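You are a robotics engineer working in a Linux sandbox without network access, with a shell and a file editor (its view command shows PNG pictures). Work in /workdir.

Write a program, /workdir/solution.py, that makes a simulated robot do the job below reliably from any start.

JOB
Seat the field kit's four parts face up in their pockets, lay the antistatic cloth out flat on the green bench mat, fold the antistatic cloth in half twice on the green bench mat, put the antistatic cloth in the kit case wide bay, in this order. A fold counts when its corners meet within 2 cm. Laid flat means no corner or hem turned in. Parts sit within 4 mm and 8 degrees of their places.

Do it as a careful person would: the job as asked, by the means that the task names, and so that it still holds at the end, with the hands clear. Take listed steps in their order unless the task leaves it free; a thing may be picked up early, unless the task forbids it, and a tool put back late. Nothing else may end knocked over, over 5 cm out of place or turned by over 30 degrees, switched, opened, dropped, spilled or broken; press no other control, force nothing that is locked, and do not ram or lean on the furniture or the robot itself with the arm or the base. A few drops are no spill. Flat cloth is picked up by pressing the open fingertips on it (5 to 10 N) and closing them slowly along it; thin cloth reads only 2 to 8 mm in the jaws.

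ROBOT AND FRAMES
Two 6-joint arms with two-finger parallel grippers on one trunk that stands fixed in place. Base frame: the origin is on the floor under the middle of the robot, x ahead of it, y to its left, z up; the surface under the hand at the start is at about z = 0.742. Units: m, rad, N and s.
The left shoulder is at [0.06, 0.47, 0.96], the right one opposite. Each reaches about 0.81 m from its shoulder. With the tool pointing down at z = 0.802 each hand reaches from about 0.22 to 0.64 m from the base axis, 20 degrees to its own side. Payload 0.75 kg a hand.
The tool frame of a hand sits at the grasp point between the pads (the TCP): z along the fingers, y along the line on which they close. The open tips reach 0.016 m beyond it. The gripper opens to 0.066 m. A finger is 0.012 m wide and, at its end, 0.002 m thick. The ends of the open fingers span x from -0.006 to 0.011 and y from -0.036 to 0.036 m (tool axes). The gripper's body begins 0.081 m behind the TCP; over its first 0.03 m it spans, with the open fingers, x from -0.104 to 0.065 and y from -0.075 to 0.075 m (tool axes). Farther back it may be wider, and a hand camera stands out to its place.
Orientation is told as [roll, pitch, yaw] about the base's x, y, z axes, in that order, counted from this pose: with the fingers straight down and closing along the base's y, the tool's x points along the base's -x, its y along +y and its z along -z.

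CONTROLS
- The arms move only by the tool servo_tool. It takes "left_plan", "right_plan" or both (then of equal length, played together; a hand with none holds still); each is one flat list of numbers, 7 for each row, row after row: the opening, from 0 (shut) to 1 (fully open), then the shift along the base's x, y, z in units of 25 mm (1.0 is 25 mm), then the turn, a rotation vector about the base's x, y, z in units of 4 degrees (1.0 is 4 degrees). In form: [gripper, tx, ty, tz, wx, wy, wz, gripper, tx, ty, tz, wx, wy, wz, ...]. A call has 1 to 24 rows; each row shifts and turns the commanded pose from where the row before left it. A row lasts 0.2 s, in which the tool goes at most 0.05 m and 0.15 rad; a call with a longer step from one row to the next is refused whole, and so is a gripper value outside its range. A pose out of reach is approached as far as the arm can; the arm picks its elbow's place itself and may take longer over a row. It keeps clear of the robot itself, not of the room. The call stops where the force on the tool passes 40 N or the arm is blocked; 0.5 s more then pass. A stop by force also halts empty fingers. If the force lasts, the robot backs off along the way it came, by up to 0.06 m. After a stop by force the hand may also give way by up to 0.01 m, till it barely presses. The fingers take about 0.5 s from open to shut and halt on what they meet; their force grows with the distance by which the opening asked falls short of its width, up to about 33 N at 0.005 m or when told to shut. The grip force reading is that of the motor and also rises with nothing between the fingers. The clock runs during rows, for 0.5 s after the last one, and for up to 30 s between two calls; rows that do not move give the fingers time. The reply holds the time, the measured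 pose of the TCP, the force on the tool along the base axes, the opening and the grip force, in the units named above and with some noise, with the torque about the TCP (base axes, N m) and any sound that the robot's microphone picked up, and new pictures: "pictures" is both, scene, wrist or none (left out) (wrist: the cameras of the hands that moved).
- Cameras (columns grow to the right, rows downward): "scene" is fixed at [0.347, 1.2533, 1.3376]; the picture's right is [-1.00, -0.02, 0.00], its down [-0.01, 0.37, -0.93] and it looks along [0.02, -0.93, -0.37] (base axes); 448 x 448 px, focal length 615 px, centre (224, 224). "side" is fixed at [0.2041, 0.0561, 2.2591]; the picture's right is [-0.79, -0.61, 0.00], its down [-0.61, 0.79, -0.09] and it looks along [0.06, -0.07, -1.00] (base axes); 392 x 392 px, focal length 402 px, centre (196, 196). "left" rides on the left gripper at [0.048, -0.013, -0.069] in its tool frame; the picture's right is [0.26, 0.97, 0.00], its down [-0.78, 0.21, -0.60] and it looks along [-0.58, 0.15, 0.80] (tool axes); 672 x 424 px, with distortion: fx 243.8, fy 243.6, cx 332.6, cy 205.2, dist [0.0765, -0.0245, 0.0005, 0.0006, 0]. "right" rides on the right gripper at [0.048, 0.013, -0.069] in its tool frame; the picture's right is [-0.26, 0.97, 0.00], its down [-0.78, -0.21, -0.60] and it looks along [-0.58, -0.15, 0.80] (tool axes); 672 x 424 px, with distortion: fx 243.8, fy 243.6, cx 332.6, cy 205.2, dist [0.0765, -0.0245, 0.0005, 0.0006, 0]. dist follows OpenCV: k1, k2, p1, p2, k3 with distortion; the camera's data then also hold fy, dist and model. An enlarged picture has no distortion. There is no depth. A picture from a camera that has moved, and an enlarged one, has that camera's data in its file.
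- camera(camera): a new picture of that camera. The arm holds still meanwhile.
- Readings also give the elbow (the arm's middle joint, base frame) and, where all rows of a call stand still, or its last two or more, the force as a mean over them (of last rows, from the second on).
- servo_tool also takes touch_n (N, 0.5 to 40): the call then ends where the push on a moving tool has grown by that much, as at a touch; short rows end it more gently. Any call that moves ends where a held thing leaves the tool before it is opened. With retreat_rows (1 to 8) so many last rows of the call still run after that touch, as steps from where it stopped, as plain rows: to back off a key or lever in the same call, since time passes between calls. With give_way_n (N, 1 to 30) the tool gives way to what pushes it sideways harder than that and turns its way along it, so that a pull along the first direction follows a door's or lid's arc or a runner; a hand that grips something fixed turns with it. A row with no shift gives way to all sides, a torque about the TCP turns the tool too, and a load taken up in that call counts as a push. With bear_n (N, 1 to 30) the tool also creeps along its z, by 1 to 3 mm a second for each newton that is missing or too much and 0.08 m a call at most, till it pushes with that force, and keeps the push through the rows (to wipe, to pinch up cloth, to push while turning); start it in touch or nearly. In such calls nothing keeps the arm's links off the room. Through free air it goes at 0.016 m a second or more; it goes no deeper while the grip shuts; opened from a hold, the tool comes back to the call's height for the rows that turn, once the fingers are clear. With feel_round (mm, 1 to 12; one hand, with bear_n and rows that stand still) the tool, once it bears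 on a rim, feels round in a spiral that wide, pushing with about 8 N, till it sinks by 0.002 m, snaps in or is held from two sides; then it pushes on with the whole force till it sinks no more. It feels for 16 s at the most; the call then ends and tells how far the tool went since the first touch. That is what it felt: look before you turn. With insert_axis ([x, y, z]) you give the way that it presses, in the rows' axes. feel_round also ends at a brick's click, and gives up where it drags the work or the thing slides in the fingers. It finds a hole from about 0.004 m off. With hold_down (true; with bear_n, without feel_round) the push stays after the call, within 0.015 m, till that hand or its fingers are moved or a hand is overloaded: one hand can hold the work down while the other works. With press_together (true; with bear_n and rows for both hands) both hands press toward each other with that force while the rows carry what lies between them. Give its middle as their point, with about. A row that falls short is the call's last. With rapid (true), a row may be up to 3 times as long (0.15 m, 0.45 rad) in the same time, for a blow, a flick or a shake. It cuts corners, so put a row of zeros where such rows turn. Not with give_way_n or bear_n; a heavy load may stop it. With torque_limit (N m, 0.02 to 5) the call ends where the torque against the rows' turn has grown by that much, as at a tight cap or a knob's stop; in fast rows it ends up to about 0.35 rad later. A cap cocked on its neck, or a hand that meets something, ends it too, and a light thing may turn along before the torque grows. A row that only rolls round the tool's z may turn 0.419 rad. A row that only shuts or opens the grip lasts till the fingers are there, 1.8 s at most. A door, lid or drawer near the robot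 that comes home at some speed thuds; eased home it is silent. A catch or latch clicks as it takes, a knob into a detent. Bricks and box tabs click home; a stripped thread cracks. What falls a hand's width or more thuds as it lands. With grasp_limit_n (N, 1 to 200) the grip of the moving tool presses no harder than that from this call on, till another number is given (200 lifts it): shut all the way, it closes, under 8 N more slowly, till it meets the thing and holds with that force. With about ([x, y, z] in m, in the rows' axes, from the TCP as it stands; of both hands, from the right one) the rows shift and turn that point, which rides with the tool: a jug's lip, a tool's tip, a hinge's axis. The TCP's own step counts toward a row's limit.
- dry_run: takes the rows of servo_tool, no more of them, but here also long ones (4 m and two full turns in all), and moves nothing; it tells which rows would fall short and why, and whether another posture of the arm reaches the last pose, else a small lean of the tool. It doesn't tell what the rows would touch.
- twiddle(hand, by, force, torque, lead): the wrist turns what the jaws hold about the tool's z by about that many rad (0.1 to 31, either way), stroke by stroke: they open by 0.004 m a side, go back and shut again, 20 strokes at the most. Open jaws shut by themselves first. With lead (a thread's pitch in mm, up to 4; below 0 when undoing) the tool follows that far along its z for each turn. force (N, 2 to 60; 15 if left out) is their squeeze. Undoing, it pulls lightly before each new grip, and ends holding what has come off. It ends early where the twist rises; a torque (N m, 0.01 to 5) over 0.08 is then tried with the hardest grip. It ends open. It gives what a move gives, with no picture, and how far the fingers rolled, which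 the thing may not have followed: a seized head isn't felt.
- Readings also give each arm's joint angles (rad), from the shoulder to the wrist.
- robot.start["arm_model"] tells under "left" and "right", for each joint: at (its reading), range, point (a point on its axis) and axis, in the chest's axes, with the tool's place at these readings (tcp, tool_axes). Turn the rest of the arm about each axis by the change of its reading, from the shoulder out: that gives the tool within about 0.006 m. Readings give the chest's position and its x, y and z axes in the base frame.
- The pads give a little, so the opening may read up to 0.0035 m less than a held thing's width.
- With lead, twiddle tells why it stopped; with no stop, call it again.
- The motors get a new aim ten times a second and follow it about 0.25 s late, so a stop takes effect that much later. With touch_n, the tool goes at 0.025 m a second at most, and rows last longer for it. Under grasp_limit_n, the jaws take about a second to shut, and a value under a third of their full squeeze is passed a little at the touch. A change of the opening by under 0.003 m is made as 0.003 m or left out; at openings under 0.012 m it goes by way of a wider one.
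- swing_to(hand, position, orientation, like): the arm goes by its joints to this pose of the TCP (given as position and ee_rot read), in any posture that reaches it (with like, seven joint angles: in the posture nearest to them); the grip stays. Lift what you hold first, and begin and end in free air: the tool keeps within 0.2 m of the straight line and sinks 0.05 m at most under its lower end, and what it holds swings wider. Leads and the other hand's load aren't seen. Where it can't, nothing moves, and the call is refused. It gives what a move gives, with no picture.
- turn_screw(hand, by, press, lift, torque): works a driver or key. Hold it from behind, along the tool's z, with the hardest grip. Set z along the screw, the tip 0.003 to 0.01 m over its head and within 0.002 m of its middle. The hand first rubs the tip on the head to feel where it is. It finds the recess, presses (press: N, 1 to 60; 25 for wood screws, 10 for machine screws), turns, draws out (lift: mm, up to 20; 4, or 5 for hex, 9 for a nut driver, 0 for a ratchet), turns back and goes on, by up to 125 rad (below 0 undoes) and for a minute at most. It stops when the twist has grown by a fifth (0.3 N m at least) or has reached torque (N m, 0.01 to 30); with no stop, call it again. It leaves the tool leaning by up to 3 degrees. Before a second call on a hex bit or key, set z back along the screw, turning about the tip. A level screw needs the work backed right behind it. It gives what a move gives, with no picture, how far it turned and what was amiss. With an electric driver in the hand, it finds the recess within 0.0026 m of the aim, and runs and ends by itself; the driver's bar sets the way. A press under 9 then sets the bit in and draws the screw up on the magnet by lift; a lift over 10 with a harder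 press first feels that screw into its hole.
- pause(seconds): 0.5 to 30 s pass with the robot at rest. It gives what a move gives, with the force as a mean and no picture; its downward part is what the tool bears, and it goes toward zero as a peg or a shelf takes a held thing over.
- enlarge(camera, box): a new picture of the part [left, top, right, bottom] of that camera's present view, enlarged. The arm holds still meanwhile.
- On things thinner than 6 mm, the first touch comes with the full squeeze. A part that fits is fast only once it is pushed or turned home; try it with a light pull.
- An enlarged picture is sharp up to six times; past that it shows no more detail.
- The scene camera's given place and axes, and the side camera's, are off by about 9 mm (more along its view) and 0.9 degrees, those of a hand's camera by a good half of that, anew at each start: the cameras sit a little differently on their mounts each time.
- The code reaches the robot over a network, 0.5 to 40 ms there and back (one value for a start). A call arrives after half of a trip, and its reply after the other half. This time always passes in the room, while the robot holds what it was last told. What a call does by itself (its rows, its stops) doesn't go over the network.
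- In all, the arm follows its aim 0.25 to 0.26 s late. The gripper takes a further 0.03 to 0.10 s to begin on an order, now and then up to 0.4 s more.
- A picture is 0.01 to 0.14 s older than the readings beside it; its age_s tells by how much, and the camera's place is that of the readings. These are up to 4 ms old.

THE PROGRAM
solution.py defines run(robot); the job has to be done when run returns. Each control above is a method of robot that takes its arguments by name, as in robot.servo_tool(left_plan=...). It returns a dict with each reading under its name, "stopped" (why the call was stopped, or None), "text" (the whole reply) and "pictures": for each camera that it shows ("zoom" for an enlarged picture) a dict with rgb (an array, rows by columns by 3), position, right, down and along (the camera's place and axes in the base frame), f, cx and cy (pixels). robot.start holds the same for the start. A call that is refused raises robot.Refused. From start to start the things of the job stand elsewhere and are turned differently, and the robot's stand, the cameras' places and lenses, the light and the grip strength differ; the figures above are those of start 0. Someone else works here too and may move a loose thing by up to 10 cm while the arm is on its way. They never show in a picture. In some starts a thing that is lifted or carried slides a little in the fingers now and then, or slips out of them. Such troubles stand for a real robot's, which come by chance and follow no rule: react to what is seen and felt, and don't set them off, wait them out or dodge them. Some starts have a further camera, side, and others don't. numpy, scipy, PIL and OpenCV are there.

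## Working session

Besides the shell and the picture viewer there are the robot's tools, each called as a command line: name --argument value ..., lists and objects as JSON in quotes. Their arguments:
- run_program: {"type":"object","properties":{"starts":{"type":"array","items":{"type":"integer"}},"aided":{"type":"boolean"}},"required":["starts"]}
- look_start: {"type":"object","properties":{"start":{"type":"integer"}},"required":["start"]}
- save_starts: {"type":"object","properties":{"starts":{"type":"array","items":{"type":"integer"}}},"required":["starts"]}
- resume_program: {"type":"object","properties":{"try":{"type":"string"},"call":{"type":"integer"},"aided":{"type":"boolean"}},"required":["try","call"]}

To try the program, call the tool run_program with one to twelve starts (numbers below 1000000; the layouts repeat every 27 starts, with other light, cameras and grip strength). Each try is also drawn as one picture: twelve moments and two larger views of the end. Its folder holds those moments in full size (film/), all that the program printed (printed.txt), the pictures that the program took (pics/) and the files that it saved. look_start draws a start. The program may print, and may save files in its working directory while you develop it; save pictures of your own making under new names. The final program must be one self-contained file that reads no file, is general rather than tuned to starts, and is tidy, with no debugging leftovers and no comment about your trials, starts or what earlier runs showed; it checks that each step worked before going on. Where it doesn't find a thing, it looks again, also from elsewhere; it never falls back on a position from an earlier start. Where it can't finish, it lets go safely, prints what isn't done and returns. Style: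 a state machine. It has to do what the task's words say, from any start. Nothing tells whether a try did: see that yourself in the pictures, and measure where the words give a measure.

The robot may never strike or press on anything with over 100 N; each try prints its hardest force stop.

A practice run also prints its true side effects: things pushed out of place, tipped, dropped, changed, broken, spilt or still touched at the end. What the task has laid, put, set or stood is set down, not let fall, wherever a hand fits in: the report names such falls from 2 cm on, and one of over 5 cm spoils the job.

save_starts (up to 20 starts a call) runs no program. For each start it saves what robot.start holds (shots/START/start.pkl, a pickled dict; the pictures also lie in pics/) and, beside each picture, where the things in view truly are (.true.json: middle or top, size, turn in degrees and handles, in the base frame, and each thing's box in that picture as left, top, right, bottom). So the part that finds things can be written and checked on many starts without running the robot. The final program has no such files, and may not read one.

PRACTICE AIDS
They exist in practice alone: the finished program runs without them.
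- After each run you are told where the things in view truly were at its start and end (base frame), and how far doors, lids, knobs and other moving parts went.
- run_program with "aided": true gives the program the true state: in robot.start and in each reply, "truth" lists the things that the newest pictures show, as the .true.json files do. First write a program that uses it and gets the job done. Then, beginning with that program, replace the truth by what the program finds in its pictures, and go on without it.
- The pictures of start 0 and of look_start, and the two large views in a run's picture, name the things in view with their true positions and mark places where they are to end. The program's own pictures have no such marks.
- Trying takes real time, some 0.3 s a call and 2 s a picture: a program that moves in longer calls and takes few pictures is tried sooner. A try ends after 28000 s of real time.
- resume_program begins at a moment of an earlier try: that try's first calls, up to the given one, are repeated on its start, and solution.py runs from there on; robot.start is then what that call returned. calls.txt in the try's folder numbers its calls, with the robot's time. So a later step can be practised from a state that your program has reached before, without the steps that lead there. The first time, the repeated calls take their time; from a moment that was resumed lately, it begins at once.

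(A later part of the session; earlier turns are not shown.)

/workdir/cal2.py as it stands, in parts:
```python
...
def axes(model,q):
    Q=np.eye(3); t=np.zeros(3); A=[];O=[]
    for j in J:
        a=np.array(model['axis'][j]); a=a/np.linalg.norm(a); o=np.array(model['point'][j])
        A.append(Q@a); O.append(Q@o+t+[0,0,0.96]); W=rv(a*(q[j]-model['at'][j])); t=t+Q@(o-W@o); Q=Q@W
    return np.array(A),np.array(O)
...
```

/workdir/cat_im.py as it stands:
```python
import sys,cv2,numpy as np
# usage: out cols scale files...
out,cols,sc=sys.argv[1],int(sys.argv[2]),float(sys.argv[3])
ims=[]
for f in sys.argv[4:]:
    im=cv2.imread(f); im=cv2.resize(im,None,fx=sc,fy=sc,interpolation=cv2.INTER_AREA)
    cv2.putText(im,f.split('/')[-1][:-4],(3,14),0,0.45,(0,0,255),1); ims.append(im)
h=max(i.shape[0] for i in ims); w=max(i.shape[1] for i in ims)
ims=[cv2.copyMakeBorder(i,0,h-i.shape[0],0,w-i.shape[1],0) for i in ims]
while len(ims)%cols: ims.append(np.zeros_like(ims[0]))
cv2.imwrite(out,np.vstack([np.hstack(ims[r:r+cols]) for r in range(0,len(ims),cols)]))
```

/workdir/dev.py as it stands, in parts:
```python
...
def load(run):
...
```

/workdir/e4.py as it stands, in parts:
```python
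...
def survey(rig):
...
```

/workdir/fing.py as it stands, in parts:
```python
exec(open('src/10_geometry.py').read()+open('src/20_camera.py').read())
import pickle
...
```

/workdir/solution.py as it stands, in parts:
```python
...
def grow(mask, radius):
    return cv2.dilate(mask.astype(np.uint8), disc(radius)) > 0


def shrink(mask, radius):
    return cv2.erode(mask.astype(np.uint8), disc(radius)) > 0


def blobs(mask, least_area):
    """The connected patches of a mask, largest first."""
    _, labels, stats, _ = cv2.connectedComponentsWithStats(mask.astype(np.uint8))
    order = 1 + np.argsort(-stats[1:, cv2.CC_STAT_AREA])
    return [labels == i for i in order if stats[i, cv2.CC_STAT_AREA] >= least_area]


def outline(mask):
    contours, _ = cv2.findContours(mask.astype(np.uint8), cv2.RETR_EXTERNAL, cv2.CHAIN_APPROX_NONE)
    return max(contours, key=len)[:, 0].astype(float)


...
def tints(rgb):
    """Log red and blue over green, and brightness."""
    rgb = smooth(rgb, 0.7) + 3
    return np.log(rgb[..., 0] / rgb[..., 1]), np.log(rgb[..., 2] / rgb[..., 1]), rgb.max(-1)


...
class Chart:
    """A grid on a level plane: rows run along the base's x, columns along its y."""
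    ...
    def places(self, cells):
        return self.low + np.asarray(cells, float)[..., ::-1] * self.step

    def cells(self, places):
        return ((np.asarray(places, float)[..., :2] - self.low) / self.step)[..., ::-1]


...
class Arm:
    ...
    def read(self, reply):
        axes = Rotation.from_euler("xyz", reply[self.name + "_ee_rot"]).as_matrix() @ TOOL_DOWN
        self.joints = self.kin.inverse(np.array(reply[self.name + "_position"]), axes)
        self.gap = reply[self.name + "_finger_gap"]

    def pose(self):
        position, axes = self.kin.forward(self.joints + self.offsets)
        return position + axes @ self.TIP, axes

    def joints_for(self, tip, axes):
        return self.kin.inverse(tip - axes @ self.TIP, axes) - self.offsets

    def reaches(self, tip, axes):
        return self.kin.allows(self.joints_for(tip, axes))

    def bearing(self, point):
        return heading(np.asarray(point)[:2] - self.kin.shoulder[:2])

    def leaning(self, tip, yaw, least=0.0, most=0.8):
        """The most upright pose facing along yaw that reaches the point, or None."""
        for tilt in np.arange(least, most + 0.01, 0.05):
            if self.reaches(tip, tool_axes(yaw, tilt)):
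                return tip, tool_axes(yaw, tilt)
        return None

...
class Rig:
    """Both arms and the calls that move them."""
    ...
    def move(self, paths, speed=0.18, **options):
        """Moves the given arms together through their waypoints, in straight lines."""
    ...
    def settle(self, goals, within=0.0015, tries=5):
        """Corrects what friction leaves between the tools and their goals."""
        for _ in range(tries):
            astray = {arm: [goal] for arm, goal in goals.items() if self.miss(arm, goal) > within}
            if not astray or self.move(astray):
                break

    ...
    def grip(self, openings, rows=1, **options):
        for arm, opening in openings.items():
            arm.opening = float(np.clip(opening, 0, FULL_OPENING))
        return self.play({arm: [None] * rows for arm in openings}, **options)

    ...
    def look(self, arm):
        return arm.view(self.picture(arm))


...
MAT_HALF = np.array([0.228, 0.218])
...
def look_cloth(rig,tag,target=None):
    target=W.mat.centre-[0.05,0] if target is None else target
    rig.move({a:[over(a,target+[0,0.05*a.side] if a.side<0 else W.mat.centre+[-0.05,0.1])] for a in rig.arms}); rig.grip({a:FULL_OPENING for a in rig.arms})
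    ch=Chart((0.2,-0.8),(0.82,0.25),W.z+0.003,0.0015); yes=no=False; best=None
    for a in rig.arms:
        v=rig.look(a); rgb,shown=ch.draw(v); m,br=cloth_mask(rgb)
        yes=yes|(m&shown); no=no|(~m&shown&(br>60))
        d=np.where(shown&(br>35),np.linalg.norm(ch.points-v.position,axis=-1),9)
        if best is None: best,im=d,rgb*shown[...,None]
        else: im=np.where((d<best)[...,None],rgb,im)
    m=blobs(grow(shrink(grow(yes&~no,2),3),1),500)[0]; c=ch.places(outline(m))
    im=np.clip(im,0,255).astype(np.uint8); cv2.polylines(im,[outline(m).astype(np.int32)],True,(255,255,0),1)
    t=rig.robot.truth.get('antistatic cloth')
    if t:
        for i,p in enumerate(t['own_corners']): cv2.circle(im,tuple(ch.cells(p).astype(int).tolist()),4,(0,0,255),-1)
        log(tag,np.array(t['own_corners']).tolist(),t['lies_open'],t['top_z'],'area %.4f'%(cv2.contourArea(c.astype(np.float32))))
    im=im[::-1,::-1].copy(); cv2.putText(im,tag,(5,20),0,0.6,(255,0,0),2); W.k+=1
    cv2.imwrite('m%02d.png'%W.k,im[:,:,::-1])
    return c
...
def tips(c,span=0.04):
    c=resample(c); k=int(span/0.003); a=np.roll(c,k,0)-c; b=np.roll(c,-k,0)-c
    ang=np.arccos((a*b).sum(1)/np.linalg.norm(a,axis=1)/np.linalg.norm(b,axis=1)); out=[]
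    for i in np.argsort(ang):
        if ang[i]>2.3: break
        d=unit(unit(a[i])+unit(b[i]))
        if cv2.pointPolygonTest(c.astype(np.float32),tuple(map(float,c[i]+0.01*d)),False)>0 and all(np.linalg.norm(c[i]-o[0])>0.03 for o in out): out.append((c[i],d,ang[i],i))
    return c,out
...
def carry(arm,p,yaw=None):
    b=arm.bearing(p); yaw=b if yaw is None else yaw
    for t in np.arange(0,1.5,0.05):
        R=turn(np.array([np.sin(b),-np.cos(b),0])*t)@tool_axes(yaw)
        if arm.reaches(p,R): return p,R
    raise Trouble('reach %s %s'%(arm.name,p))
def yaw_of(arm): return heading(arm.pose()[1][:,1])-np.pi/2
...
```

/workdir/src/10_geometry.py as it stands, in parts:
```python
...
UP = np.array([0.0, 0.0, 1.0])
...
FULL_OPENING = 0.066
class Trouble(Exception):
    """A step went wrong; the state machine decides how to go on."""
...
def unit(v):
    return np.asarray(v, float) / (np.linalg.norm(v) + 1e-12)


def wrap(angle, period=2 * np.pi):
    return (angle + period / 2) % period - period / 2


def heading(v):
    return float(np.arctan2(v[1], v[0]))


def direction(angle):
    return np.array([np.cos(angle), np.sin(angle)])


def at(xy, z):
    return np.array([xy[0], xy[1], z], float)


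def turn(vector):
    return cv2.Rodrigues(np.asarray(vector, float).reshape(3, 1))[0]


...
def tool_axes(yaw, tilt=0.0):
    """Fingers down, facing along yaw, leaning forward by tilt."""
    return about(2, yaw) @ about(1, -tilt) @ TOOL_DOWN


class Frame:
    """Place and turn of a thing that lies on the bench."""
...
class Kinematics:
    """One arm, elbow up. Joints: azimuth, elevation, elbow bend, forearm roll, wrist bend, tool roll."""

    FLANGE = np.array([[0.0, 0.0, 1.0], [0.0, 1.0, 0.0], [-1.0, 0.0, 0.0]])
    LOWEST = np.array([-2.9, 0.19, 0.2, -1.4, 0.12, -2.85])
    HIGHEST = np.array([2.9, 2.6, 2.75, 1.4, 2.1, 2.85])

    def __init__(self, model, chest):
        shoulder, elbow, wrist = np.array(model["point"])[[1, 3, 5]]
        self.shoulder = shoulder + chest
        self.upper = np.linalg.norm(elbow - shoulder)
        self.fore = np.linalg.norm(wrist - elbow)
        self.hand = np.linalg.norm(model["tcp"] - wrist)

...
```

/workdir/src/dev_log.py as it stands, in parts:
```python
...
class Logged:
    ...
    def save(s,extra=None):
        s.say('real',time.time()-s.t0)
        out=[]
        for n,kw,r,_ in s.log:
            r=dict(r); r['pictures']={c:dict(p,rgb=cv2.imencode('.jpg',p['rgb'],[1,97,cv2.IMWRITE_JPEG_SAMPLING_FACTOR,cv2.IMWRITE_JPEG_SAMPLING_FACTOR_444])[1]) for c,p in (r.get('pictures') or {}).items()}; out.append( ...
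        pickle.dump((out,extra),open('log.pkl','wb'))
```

```bash
cd /workdir; ls runs/008_start0 runs/008_start0/film; cat runs/008_start0/log.txt | cut -c1-260; python cat_im.py v/a.png 4 0.6 runs/008_start{0,1,3,10}/m0*.png; cat runs/008_start0/printed.txt | tail -30 | cut -c1-400
```

```text
runs/008_start0:
calls.txt
film
film.png
log.pkl
log.txt
m01.png
m02.png
m03.png
m04.png
pics
printed.txt
solution.py

runs/008_start0/film:
00_0s.png
01_11s.png
02_23s.png
03_39s.png
04_50s.png
05_60s.png
06_73s.png
07_88s.png
08_94s.png
09_117s.png
10_131s.png
11_141s.png
0 t0 rough mat [ 0.544  -0.0152]
36 t35 mat [ 0.4941 -0.0859  0.0048] 0.7431 0.1726 cpu 1.1917
36 t35 left [-0.2 -0.3 -0.3  1.3  3.3 -0.4] [-1.0234  4.2371 -2.3977] [1.003  1.     1.0056]
36 t35 right [-0.8 -0.3 -0.8  3.6  2.1 -1.6] [ 3.9938 -0.6945  1.8039] [0.9923 1.     1.0022]
40 t39 heap [[0.333, -0.471, 0.741], [0.387, -0.389, 0.741], [0.523, -0.493, 0.741], [0.456, -0.532, 0.767]] 0.24 0.803 area 0.0265
40 t39 tip [ 0.3221 -0.4631] 1.271
46 t46 pressed right [ 0.5427 -1.0836 -3.1737]
47 t49 closed right 0.0023 [ 1.5293 -1.5991 -4.6268]
48 t50 lifted [0.0023]
51 t55 hang [[0.403, -0.5, 1.206], [0.411, -0.53, 0.902], [0.443, -0.462, 0.771], [0.4, -0.496, 0.921]]
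59 t68 drag1 [[0.415, 0.114, 0.744], [0.409, -0.219, 0.746], [0.469, -0.346, 0.741], [0.371, -0.192, 0.743]] 0.4 0.771 area 0.0442
59 t68 tip [ 0.4651 -0.3335] 1.7181
65 t75 pressed right [-1.9047 -1.1269 -4.223 ]
66 t82 closed right 0.0026 [-0.8884 -0.5201 -4.4246]
67 t83 lifted [0.0023]
70 t89 hang [[0.479, -0.483, 0.774], [0.412, -0.45, 0.918], [0.41, -0.511, 1.225], [0.506, -0.517, 0.917]]
78 t102 drag2 [[0.557, -0.336, 0.741], [0.411, -0.144, 0.743], [0.425, 0.102, 0.772], [0.496, -0.211, 0.743]] 0.44 0.776 area 0.0477
85 t111 pressed left [-1.3664 -0.8184 -2.91  ]
86 t117 closed left 0.002 [ 4.1436 -1.4938 -3.2755]
87 t118 pressed right [-0.1962 -0.4581 -3.1331]
88 t124 closed right 0.0 [ 1.3386 -1.4519 -3.3536]
89 t125 lifted [0.002, 0.0]
92 t130 hang2 [[0.485, -0.083, 0.743], [0.264, 0.12, 0.741], [0.232, 0.106, 1.054], [0.281, 0.134, 0.744]] [0.0017, 0.0]
99 t141 lay1 [[0.485, -0.083, 0.743], [0.289, 0.126, 0.743], [0.582, 0.136, 0.75], [0.349, 0.154, 0.741]] 0.38 0.803 area 0.0414
99 t141 real 252.1754
solution.py:589: RuntimeWarning: invalid value encountered in arccos
  ang=np.arccos((a*b).sum(1)/np.linalg.norm(a,axis=1)/np.linalg.norm(b,axis=1)); out=[]
```

View /workdir/v/a.png

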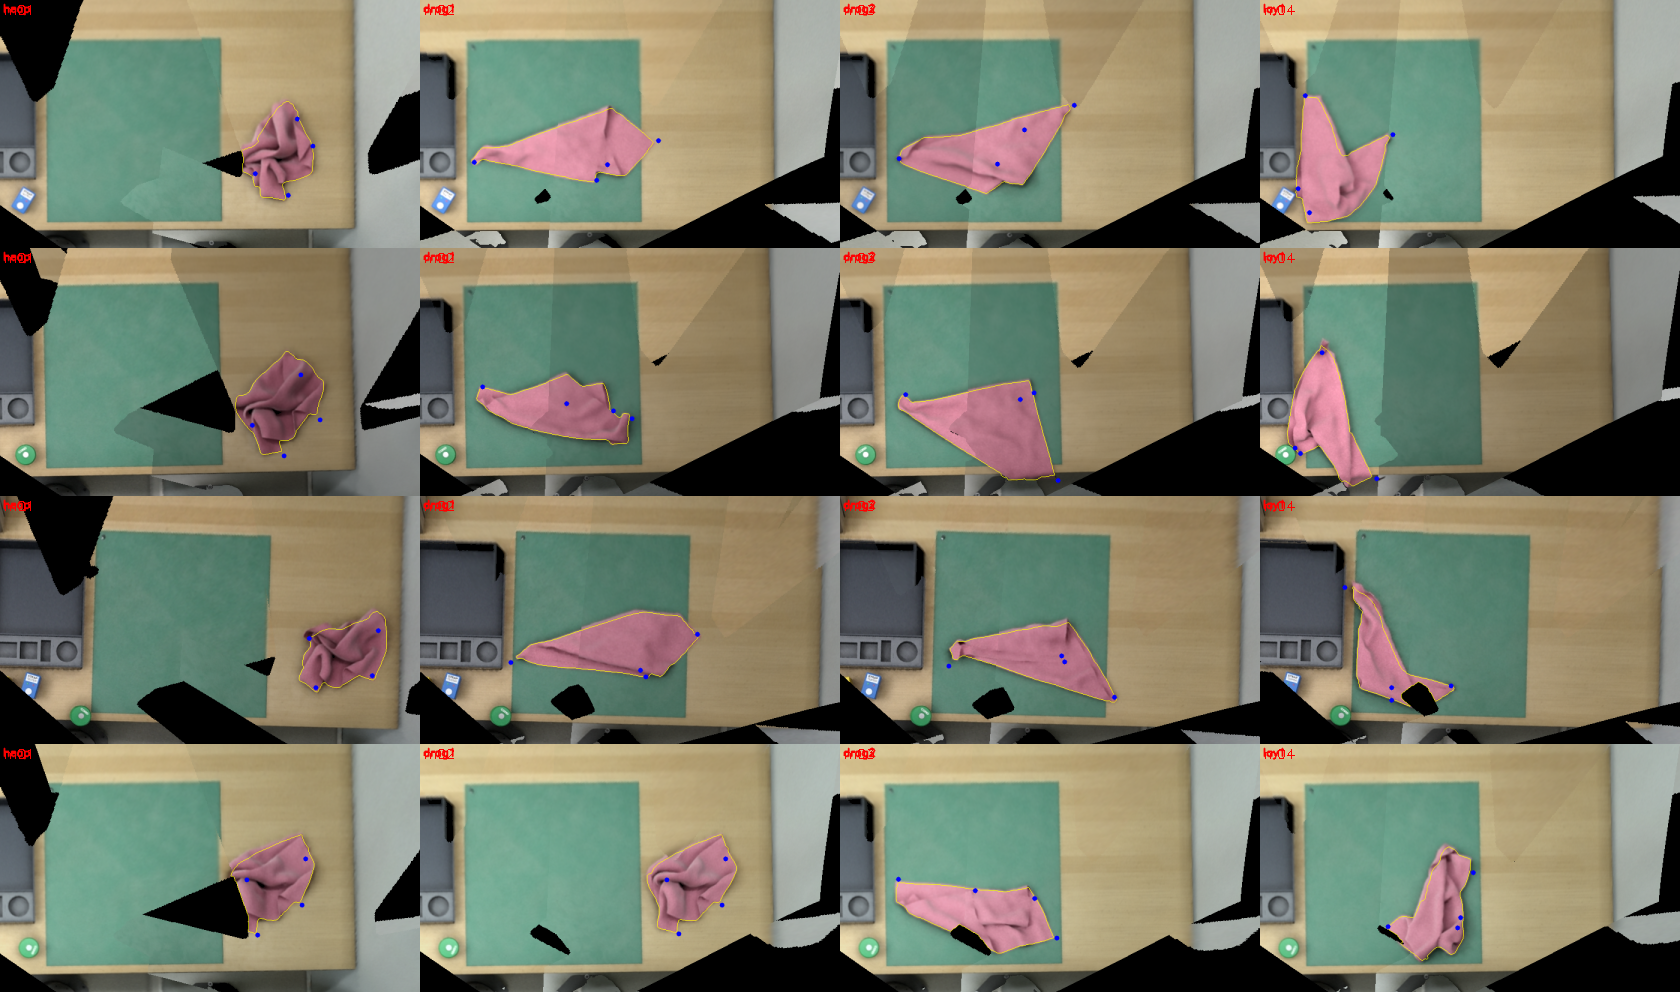

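View /workdir/start0/pics/000_side.png

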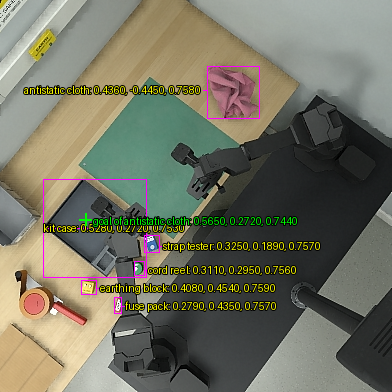

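```bash
cd /workdir; grep -h -E "STOP|closed|pressed|tip" runs/008_start{1,3,10}/log.txt | cut -c1-220; cat > t.py <<'E'
from dev import *
L,rig,V,extra=load('008_start3')
for i,(n,kw,r) in enumerate(L):
    if r.get('stopped'):
        for j in (i-2,i-1,i,i+1):
            n,kw,r=L[j]; print(j,n,{k:(np.round(v[:14],2) if isinstance(v,list) else v) for k,v in kw.items()}, r.get('right_position'),r.get('right_ee_rot'),r.get('right_force'),r.get('right_joint angles'))
        print(L[i][2]['text'][:400]); break
E
python t.py
```

```text
40 t40 tip [ 0.5609 -0.4649] 1.763
46 t48 pressed right [-1.3405  0.158  -5.0244]
47 t50 closed right 0.0026 [ 1.6068 -0.472  -5.3771]
59 t69 tip [ 0.4013 -0.2747] 1.3447
63 t75 pressed right [-1.0551  0.5135 -2.5371]
64 t78 closed right 0.0021 [-2.5818 -2.7233 -2.3974]
83 t106 pressed left [ 0.0205 -0.7583 -2.2397]
84 t108 closed left 0.0023 [ 1.5209 -2.0873 -2.3772]
85 t109 pressed right [2.9823 2.5973 0.6256]
86 t111 closed right 0.0 [ 3.4979  4.1651 -2.9152]
40 t41 tip [ 0.3305 -0.5414] 1.661
46 t48 pressed right [-1.9244  1.4649 -5.21  ]
47 t50 closed right 0.0023 [-1.2317  0.9824 -7.2301]
59 t68 tip [ 0.466 -0.445] 1.7263
64 t75 pressed right [ 1.317   0.7291 -5.3177]
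65 t78 closed right 0.0023 [ 3.4753  0.5455 -5.7697]
68 t85 STOP stopped in row 1 (right hand): the force on the tool passed its limit at 40 N (the readings are from after the stop); the commanded pose is now the measured one
84 t107 pressed left [ 0.7217 -1.4705 -1.5442]
85 t109 closed left 0.0027 [ 4.4201 -7.6774 -2.0321]
86 t110 pressed right [-1.6054  0.1753 -4.799 ]
87 t122 closed right 0.0016 [ 1.7915  1.6584 -5.1292]
88 t124 STOP stopped in row 4 (right hand): the held thing left the tool; the commanded pose is now the measured one
40 t39 tip [ 0.347 -0.386] 0.7726
47 t47 pressed right [ 2.4527  1.0726 -1.7165]
48 t53 closed right 0.0014 [ 5.7217  3.2074 -6.6902]
49 t55 STOP stopped in row 4 (right hand): the held thing left the tool; the commanded pose is now the measured one
60 t72 tip [ 0.593  -0.5032] 1.7098
67 t81 pressed right [ 1.1786 -0.7459 -1.2727]
68 t83 closed right 0.0031 [ 5.7745 -0.9344 -3.5146]
86 t109 pressed left [-0.9068 -0.0529 -2.4783]
87 t115 closed left 0.0014 [ 0.4013 -1.5792 -4.1984]
88 t116 pressed right [-1.443  -1.1561 -4.5553]
89 t122 closed right 0.0031 [-0.6546 -0.3605 -4.4653]
66 servo_tool {'right_plan': array([ 0.  , -0.  , -0.01,  0.81, -0.04, -0.06,  0.02,  0.  , -0.01, -0.  ,  0.57, -0.04,  0.  ,  0.02])} [0.4695, -0.4123, 0.8069] [-0.031, 0.0, 1.559] [1.3, 0.5, -8.0] [0.143, 0.443, 0.0, 1.852, -0.009, 0.815, -1.41]
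67 servo_tool {'right_plan': array([ 0.  , -0.02, -0.  ,  1.36,  0.01, -0.02, -0.01,  0.  , -0.02, -0.  ,  1.36,  0.01, -0.02, -0.01])} [0.4486, -0.6195, 1.2344] [-0.026, -0.206, -0.391] [-16.4, 4.9, -33.2] [-0.351, 0.36, 0.0, 0.438, -0.04, 2.14, 0.017]
68 servo_tool {'right_plan': array([0., 0., 0., 0., 0., 0., 0., 0., 0., 0., 0., 0., 0., 0.])} [0.45, -0.62, 1.2353] [-0.03, -0.215, -0.389] [3.4, -2.1, 4.0] [-0.349, 0.367, 0.0, 0.422, -0.045, 2.14, 0.014]
69 camera {'camera': 'scene'} None None None None
time: 84.6
left_position: [0.3234, 0.1083, 1.1189]
left_ee_rot: [0.05, 0.075, -0.976]
left_force: [7.5, -9.8, 7.8]
left_mean force: [5.15, -8.28, 4.23]
left_ft_torque: [0.2, 0.22, -0.01]
left_finger_gap: 0.0659
left_grasp_force: 0.0
left_joint angles: [0.963, 0.45, 0.0, 0.731, -0.058, 2.033, -0.038]
left_elbow: [0.1651, 0.319, 1.2041]
right_position: [0.45, -0.62, 1.2353]
right_ee_rot: [-0.03, -0.
```

View /workdir/runs/008_start3/film.png

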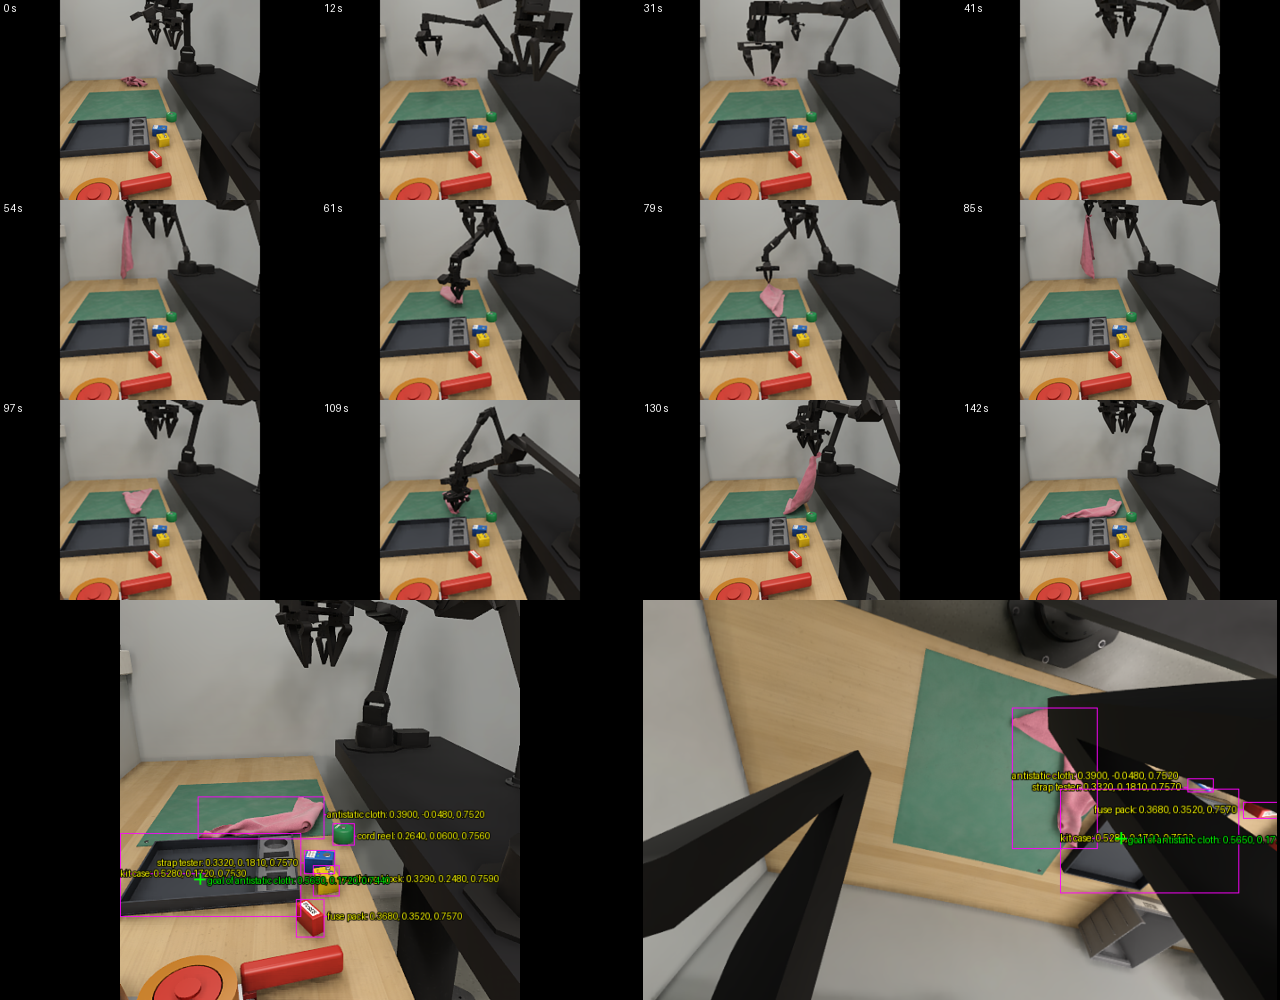

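```bash
cd /workdir
python - <<'E'
import re
p='src/10_geometry.py'; s=open(p).read()
s=s.replace("LOWEST = np.array([-2.9, 0.19, 0.2, -1.4, 0.12, -2.85])","LOWEST = np.array([-2.9, 0.18, 0.5, -1.4, 0.12, -2.85])").replace("2.75, 1.4, 2.1, 2.85","2.75, 1.4, 2.05, 2.85")
open(p,'w').write(s)
E
cat > e6.py <<'E'
SIDE=0.32
class W: k=0
def cloth_mask(rgb):
    red,blue,bright=tints(rgb)
    return (red>0.2)&(blue>-0.07)&(blue>0.3*red-0.25)&(bright>35),bright
def resample(c,step=0.003):
    c=np.vstack([c,c[:1]]); s=np.r_[0,np.cumsum(np.linalg.norm(np.diff(c,axis=0),axis=1))]; t=np.arange(0,s[-1],step)
    return np.stack([np.interp(t,s,c[:,0]),np.interp(t,s,c[:,1])],1)
def cross(a,b): return a[...,0]*b[...,1]-a[...,1]*b[...,0]
class Tip:
    def __init__(s,point,inward,angle,index): s.point,s.inward,s.angle,s.index=point,inward,angle,index
class Shape:
    def __init__(s,c):
        from scipy.ndimage import gaussian_filter1d
        c=resample(gaussian_filter1d(c,1.2,axis=0,mode='wrap')); s.area=cross(c,np.roll(c,-1,0)).sum()/2
        if s.area<0: c=c[::-1]; s.area=-s.area
        s.c=c; s.centre=c.mean(0); k=13; a=np.roll(c,k,0)-c; b=np.roll(c,-k,0)-c
        ang=np.arctan2(cross(b,a),(a*b).sum(1))%(2*np.pi); s.tips=[]
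        for i in np.argsort(ang):
            if ang[i]>2.45: break
            if all(np.linalg.norm(c[i]-t.point)>0.03 for t in s.tips): s.tips.append(Tip(c[i],unit(unit(a[i])+unit(b[i])),ang[i],i))
        d=np.linalg.norm(c[:,None]-c,axis=-1); s.length=d.max()
    def depth(s,p): return cv2.pointPolygonTest(s.c.astype(np.float32),(float(p[0]),float(p[1])),True)
    def between(s,a,b): return np.roll(s.c,-a.index,0)[:(b.index-a.index)%len(s.c)+1]
    def hems(s):
        out=[]
        for a,b in itertools.permutations(s.tips,2):
            l=np.linalg.norm(b.point-a.point)
            if not 0.265<l<0.345: continue
            bow=abs(cross(s.between(a,b)-a.point,unit(b.point-a.point))).max()
            sq=sorted([abs(a.angle-1.62),abs(b.angle-1.62)])
            if bow<0.03 and sq[0]<0.35: out.append((abs(l-0.312)/0.02+bow/0.015+sq[0]/0.2+sq[1]/0.8,a,b))
        return sorted(out,key=lambda h:h[0])
def over(arm,target,tilt,z=1.35):
    b=arm.bearing(target); d=np.linalg.norm(np.asarray(target[:2])-arm.kin.shoulder[:2])
    r=np.clip(d-0.10,0.2,0.42); axes=tool_axes(b,tilt)
    return at(arm.kin.shoulder[:2]+r*direction(b),z)+axes[:,2]*0.216,axes
def look_cloth(rig,tag,target):
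    L,R=rig.arms
    for a in rig.arms: a.opening=FULL_OPENING
    lp=over(L,W.mat.centre+[-0.05,0.05],0.15); lp=(lp[0]-at(direction(L.bearing(lp[0])),0)*0.05,lp[1])
    rig.move({L:[lp],R:[over(R,target,-0.15)]},0.22); rig.grip({a:FULL_OPENING for a in rig.arms})
    views=[rig.look(L),rig.look(R)]
    rig.move({R:[over(R,target,0.25)]}); rig.grip({R:FULL_OPENING}); views.append(rig.look(R))
    ch=Chart((0.18,-0.8),(0.82,0.25),W.z+0.002,0.0015); num=den=0; ims=0
    for v in views:
        rgb,shown=ch.draw(v); m,br=cloth_mask(rgb); d=ch.points-v.position
        w=shrink(shown&(br>40),3)*(d[...,2]/np.linalg.norm(d,axis=-1))**12
        num=num+w*m; den=den+w; ims=ims+w[...,None]*rgb
    im=np.clip(ims/(den[...,None]+1e-12),0,255).astype(np.uint8)
    m=blobs(grow(shrink(shrink(grow(num>0.5*den+1e-12,2),2),1),1),500)[0]; sh=Shape(ch.places(outline(m)))
    W.im,W.ch,W.tag=im,ch,tag
    t=rig.robot.truth.get('antistatic cloth')
    if t:
        for i,p in enumerate(t['own_corners']): cv2.circle(im,tuple(ch.cells(p).round().astype(int).tolist()),3,(0,0,255),-1)
        log(tag,np.array(t['own_corners']).tolist(),t['lies_open'],t['top_z']); W.tag+=' %.2f'%t['lies_open']
    log('area %.4f len %.3f'%(sh.area,sh.length),[(t.point.round(3).tolist(),round(np.degrees(t.angle))) for t in sh.tips])
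    W.k+=1; draw(); W.sh=sh
    return sh
def draw(marks=()):
    for p,line,o in marks:
        n=direction(line+np.pi/2)*o/2; cv2.line(W.im,*[tuple(W.ch.cells(q).round().astype(int).tolist()) for q in (p-n,p+n)],(255,255,0),2)
    y0=int(W.ch.cells([0,W.mat.centre[1]-0.5])[0]); im=W.im[:400,max(y0,0):y0+510][::-1,::-1].copy(); cv2.putText(im,W.tag,(5,25),0,0.8,(255,0,0),2)
    cv2.imwrite('m%02d.png'%W.k,im[:,:,::-1])
BODY=np.array([[x,y,-0.097] for x,y in((-0.104,0.04),(-0.104,-0.04),(0.0,0.075),(0.0,-0.075),(0.065,0.05),(0.065,-0.05))])
def clear(p,R): return p[2]+(BODY@R.T)[:,2].min()>W.z+0.006
def face(arm,xy,line,near=None):
    b=arm.bearing(xy); yaw=b+wrap(line-b,np.pi); best=None
    for f in np.arange(0,1.01,0.1):
        y=yaw+(b-yaw)*f; p=arm.leaning(at(xy,W.z-0.003),y,0,0.9)
        if p and arm.reaches(p[0]+0.06*UP,p[1]): return y,p[1]
    return None
def pinch(rig,jobs,opening=0.04,force=6,steps=3):
    faces={a:face(a,xy,line) for a,(xy,line) in jobs.items()}
    draw([(jobs[a][0],faces[a][0],opening) for a in jobs])
    goal={a:(at(xy,W.z+0.004),faces[a][1]) for a,(xy,line) in jobs.items()}
    for a in jobs: a.opening=opening; a.yaw=faces[a][0]
    rig.move({a:[(g[0]+0.09*UP,g[1]),(g[0]+0.03*UP,g[1])] for a,g in goal.items()},0.22)
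    rig.settle({a:(g[0]+0.025*UP,g[1]) for a,g in goal.items()},0.002,2)
    rig.move({a:[g] for a,g in goal.items()},0.06); rig.settle(goal,0.002,1)
    rig.grip({a:opening for a in jobs},2,bear_n=force); log('pressed',[(a.name,((a.pose()[0]-goal[a][0])*1e3).round(1)) for a in jobs])
    plan=[]
    for g in np.linspace(opening,0,steps+1)[1:]: plan+=[float(g/FULL_OPENING),0,0,0,0,0,0]
    r=rig.robot.servo_tool(**{a.name+'_plan':plan for a in jobs},bear_n=force)
    for a in jobs: a.opening=0; a.read(r)
    log('closed',[(a.name,a.gap,((a.pose()[0]-goal[a][0])*1e3).round(1),'tilt %.2f'%np.arccos(-goal[a][1][2,2])) for a in jobs])
    s=rig.move({a:[(g[0]+0.04*UP,g[1])] for a,g in goal.items()},0.08,pictures='wrist'); log('lifted',[a.gap for a in jobs])
    ok=not s and all(a.gap>0.0012 for a in jobs)
    if not ok:
        log('PINCHFAIL'); rig.move({a:[(g[0]+0.01*UP,g[1])] for a,g in goal.items()},0.08); release(rig,list(jobs))
    return ok
def carry(arm,p,yaw):
    b=arm.bearing(p)
    for t in np.arange(0,1.5,0.04):
        R=turn(np.array([np.sin(b),-np.cos(b),0])*t)@tool_axes(yaw)
        if arm.reaches(p,R):
            p=np.array(p)
            while not clear(p,R): p[2]+=0.002
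            return p,R
    raise Trouble('reach %s %s'%(arm.name,p))
def release(rig,arms,o=0.03):
    rig.grip({a:o for a in arms},2)
    rig.move({a:[(a.pose()[0]+0.06*UP,a.pose()[1])] for a in arms},0.1)
def hang_drag(rig,body):
    a=rig.right; x=W.mat.centre[0]-0.09; y=W.mat.centre[1]; p=a.pose()[0]
    yaw=a.yaw+wrap(np.pi/2-heading(body)); 
    if abs(yaw-0.3)>2.3: yaw=wrap(yaw)
    if abs(yaw-0.3)>2.3: yaw=wrap(yaw,np.pi)
    if yaw<-1: yaw+=np.pi
    y0=y-0.36
    path=[carry(a,at(p,W.z+0.15),a.yaw),carry(a,at((p[:2]+[x,y0])/2,W.z+0.33),(a.yaw+yaw)/2),carry(a,np.array([x,y0,W.z+0.46]),yaw)]
    s=rig.move({a:path},0.2) or rig.grip({a:0},3)
    s=s or rig.move({a:[carry(a,np.array([x,y0+0.47*u,W.z+0.45-0.41*u]),yaw) for u in (0.25,0.5,0.75,1)]+[carry(a,np.array([x,y+0.18,W.z+0.01]),yaw)]},0.15)
    release(rig,[a])
def lay(rig,depth,stretch=0.05):
    A=L,R=rig.arms; d=L.pose()[0]-R.pose()[0]; w=np.linalg.norm(d[:2]); rot=wrap(np.pi/2-heading(d)); yaw={a:a.yaw+rot for a in A}
    near=W.mat.centre[0]-MAT_HALF[0]; yl=W.mat.centre[1]+MAT_HALF[1]-0.028
    x0=near-0.02; x1=near+0.015+depth; mid=(L.pose()[0]+R.pose()[0])/2
    def pair(c,w,r=rot): 
        u=direction(heading(d)+r); return {a:carry(a,c+at(u,0)*a.side*w/2,a.yaw+r) for a in A}
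    def go(ps,v,**o): return rig.move({a:[p[a] for p in ps] for a in A},v,**o)
    top=np.array([x0+0.03,yl-w/2-stretch/2,W.z+depth+0.05]); w-=0.005
    s=go([pair(at(mid+(top-mid)*u,W.z+h),w,rot*u) for u,h in((0.05,0.14),(0.35,0.24),(0.7,depth+0.05),(1,depth+0.05))],0.18)
    if not s:
        r=go([pair(top,w+stretch)],0.05,touch_n=3.0); w2=np.linalg.norm(L.pose()[0]-R.pose()[0]); log('stretch %.3f -> %.3f'%(w,w2),bool(r),[a.gap for a in A],rig.robot.log[-1][2]['left_force'],rig.robot.log[-1][2]['right_force'])
        w=w2-0.004; rig.robot.camera(camera='scene'); yc=yl-w/2
        s=go([pair(np.array([x0+(x1-x0)*u,yc,W.z+h]),w) for u,h in((0,depth+0.01),(0.3,depth*0.72),(0.6,depth*0.38),(0.88,0.035),(1,0.012))],0.12)
    log('laid',[a.gap for a in A])
    if s: rig.move({a:[carry(a,at(a.pose()[0]*0.5+0.5*at(W.mat.centre+[-0.08,0.17*a.side],0),W.z+0.03),yaw[a])] for a in A})
    release(rig,A)
def grab(t,inset=0.024): return t.point+inset*t.inward,heading(t.inward)
def tow(rig,t,to):
    R=rig.right
    if pinch(rig,{R:grab(t)}): rig.move({R:[carry(R,at(to,W.z+0.03),R.yaw),carry(R,at(to,W.z+0.01),R.yaw)]},0.1); release(rig,[R])
def assign(rig,a,b):
    L,R=rig.arms; opts=[(p,q) for p,q in((a,b),(b,a)) if face(L,*p) and face(R,*q) and abs(wrap(heading(p[0]-q[0])-np.pi/2))<1.75]
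    return min(opts,key=lambda o:o[1][0][1]-o[0][0][1]) if opts else None
def flatten_step(rig,sh,rng):
    L,R=rig.arms; cover=sh.area/SIDE**2
    if cover>0.42:
        for score,a,b in sorted(sh.hems(),key=lambda h:h[0]+8*(h[1].point[0]+h[2].point[0])*(cover>0.8)):
            o=assign(rig,grab(a),grab(b)); log('hem',score,a.point,b.point,bool(o))
            if o:
                if pinch(rig,{L:o[0],R:o[1]}): lay(rig,SIDE-0.015,0.04); return 'hem'
                return 'hemfail'
    ends=max(itertools.combinations(sh.tips,2),key=lambda p:np.linalg.norm(p[0].point-p[1].point)) if len(sh.tips)>1 else None
    if ends and sh.length>0.36:
        g,c=sorted(ends,key=lambda t:-t.point[1]); axis=unit(g.point-c.point); skew=wrap(heading(c.inward)-heading(axis)); log('kite',np.degrees(c.angle),np.degrees(skew))
        if 1.25<c.angle<1.95:
            if sh.length<0.41: q=grab(c)
            else:
                sg=-1 if skew>0 else 1
                j=(c.index-sg*28)%len(sh.c); t=unit(sh.c[(j+4)%len(sh.c)]-sh.c[j-4]); n=np.array([-t[1],t[0]]); q=sh.c[j]+0.022*n,heading(n)+0.8*sg
            o=assign(rig,grab(g),q)
            if o:
                if pinch(rig,{L:o[0],R:o[1]}): lay(rig,0.265,0.05); return 'kite'
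                return 'kitefail'
        t=c
    else:
        T=[t for t in sh.tips if t.point[1]>W.mat.centre[1]-0.44 and face(R,*grab(t))]
        t=min(T,key=lambda t:t.angle-6*np.linalg.norm(t.point-sh.centre)+rng.normal()*0.1+(4*t.point[1] if sh.length>0.28 else 0))
    if pinch(rig,{R:grab(t)}): hang_drag(rig,t.inward); return 'drag'
    return 'dragfail'
E
cat > e6m.py <<'E'
def run(robot):
    global log
    robot=Logged(robot); log=robot.say; rig=Rig(robot); rng=np.random.default_rng(0)
    try:
        W.mat,W.z=survey(rig); tag='heap'; target=W.mat.centre+[-0.03,-0.33]; flat=0
        for k in range(7):
            sh=look_cloth(rig,tag,target)
            flat+=sh.area>0.85*SIDE**2
            if flat==2 or k==6: break
            tag=flatten_step(rig,sh,rng); target=W.mat.centre+[-0.06,-0.03] if tag!='dragfail' else sh.centre
    finally: robot.save({a.name:(a.offsets,a.mount,a.gains) for a in rig.arms})
E
cat src/[1-4]*.py src/dev_log.py e4.py e6.py e6m.py > solution.py
cat > t.py <<'E'
from dev import *
exec(open('e4.py').read()); exec(open('e6.py').read())
L,rig,V,extra=load('008_start3')
W.mat=Frame(.5,-.19,0); W.z=.742
for a in rig.arms:
    for tg in ([.47,-.52],[.44,-.22],[.44,-.12]):
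        for t in(-.15,.25): p=over(a,tg,t); print(a.name,p[0],a.joints_for(*p),a.reaches(*p))
R=rig.right
for y in (-.55,-.45):
  for x in (.41,.46): p=carry(R,np.array([x,y,1.202]),1.57); print(p[0],p[1][:,2],R.joints_for(*p))
for p in ([.59,.0,.754],[.6,.0,.754],[.25,0,1.1]): q=carry(rig.left,np.array(p),-0.8); print(q[0],np.degrees(np.arccos(-q[1][2,2])),rig.left.joints_for(*q))
for p in ([.25,-.3,1.1],[.25,-.4,1.05]): q=carry(R,np.array(p),0.8); print(q[0],np.degrees(np.arccos(-q[1][2,2])),R.joints_for(*q))
print(face(rig.left,[.58,0],0.8),face(rig.left,[.59,0],0.8))
E
python t.py
```

```text
left [0.2083 0.1119 1.1364] [-1.1695  1.0722  0.6651  0.0521  2.2048  0.0354] False
left [0.2411 0.0327 1.1407] [-1.1695  1.0697  0.6576  0.0521  1.8098  0.0354] True
left [0.247  0.1305 1.1364] [-1.0587  1.0722  0.6651  0.0521  2.2048  0.0354] False
left [0.2884 0.0554 1.1407] [-1.0587  1.0697  0.6576  0.0521  1.8098  0.0354] True
left [0.2699 0.1441 1.1364] [-0.99    1.0722  0.6651  0.0521  2.2048  0.0354] False
left [0.3163 0.0721 1.1407] [-0.99    1.0697  0.6576  0.0521  1.8098  0.0354] True
right [ 0.3387 -0.504   1.1364] [-0.091   1.4828  1.196  -0.004   1.9688  0.0207] True
right [ 0.4238 -0.5144  1.1407] [-0.091   1.4816  1.1912 -0.004   1.5723  0.0207] True
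right [ 0.3295 -0.2927  1.1364] [ 0.6124  1.3369  1.0248 -0.004   1.9941  0.0207] True
right [ 0.4011 -0.2456  1.1407] [ 0.6124  1.3355  1.0195 -0.004   1.598   0.0207] True
right [ 0.3427 -0.2096  1.1364] [ 0.7748  1.0842  0.6745 -0.004   2.0917  0.0207] False
right [ 0.4057 -0.1515  1.1407] [ 0.7748  1.0818  0.6672 -0.004   1.6966  0.0207] True
[ 0.41  -0.55   1.202] [ 0.0779 -0.0178 -0.9968] [-0.1872  1.2728  0.6906 -0.0047  2.0342 -1.7674]
[ 0.46  -0.55   1.202] [ 0.1948 -0.039  -0.9801] [-0.1603  1.1764  0.5684 -0.0055  1.94   -1.7409]
[ 0.41  -0.45   1.202] [ 0.0798  0.0045 -0.9968] [ 0.0949  1.3054  0.7341 -0.0047  2.0233 -1.4853]
[ 0.46  -0.45   1.202] [ 0.1591  0.0079 -0.9872] [ 0.0872  1.1621  0.5402 -0.0052  1.9938 -1.4934]
[0.59  0.    0.754] 36.66929888837268 [-0.7172  0.2292  0.5756  0.0524  0.6613  0.1093]
[0.6   0.    0.754] 38.96113006889599 [-0.7079  0.2147  0.5642  0.0525  0.6181  0.1184]
[0.25 0.   1.1 ] 11.459155902616466 [-1.176   0.9189  0.554   0.0517  1.8126 -0.3494]
[ 0.25 -0.3   1.1 ] 0.0 [ 0.7609  1.6982  1.5228 -0.004   1.7073 -0.049 ]
[ 0.25 -0.4   1.05] 0.0 [ 0.3884  1.889   1.8388 -0.004   1.5822 -0.4215]
(np.float64(-0.27452927463034116), array([[-0.7362,  0.2711,  0.6201],
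       [ 0.2073,  0.9626, -0.1746],
       [-0.6442,  0.    , -0.7648]])) (np.float64(-0.2679029327070733), array([[-0.6719,  0.2647,  0.6918],
       [ 0.1844,  0.9643, -0.1899],
       [-0.7174,  0.    , -0.6967]]))
```

```bash
cd /workdir; sed -i 's/2.75, 1.4, 2.05, 2.85/2.75, 1.4, 2.1, 2.85/' src/10_geometry.py; sed -i 's/r=np.clip(d-0.10,0.2,0.42)/r=np.clip(d-0.10,0.2,0.405)/' e6.py; cat src/[1-4]*.py src/dev_log.py e4.py e6.py e6m.py > solution.py; python -c "import solution"
```

```text
(no output)
```

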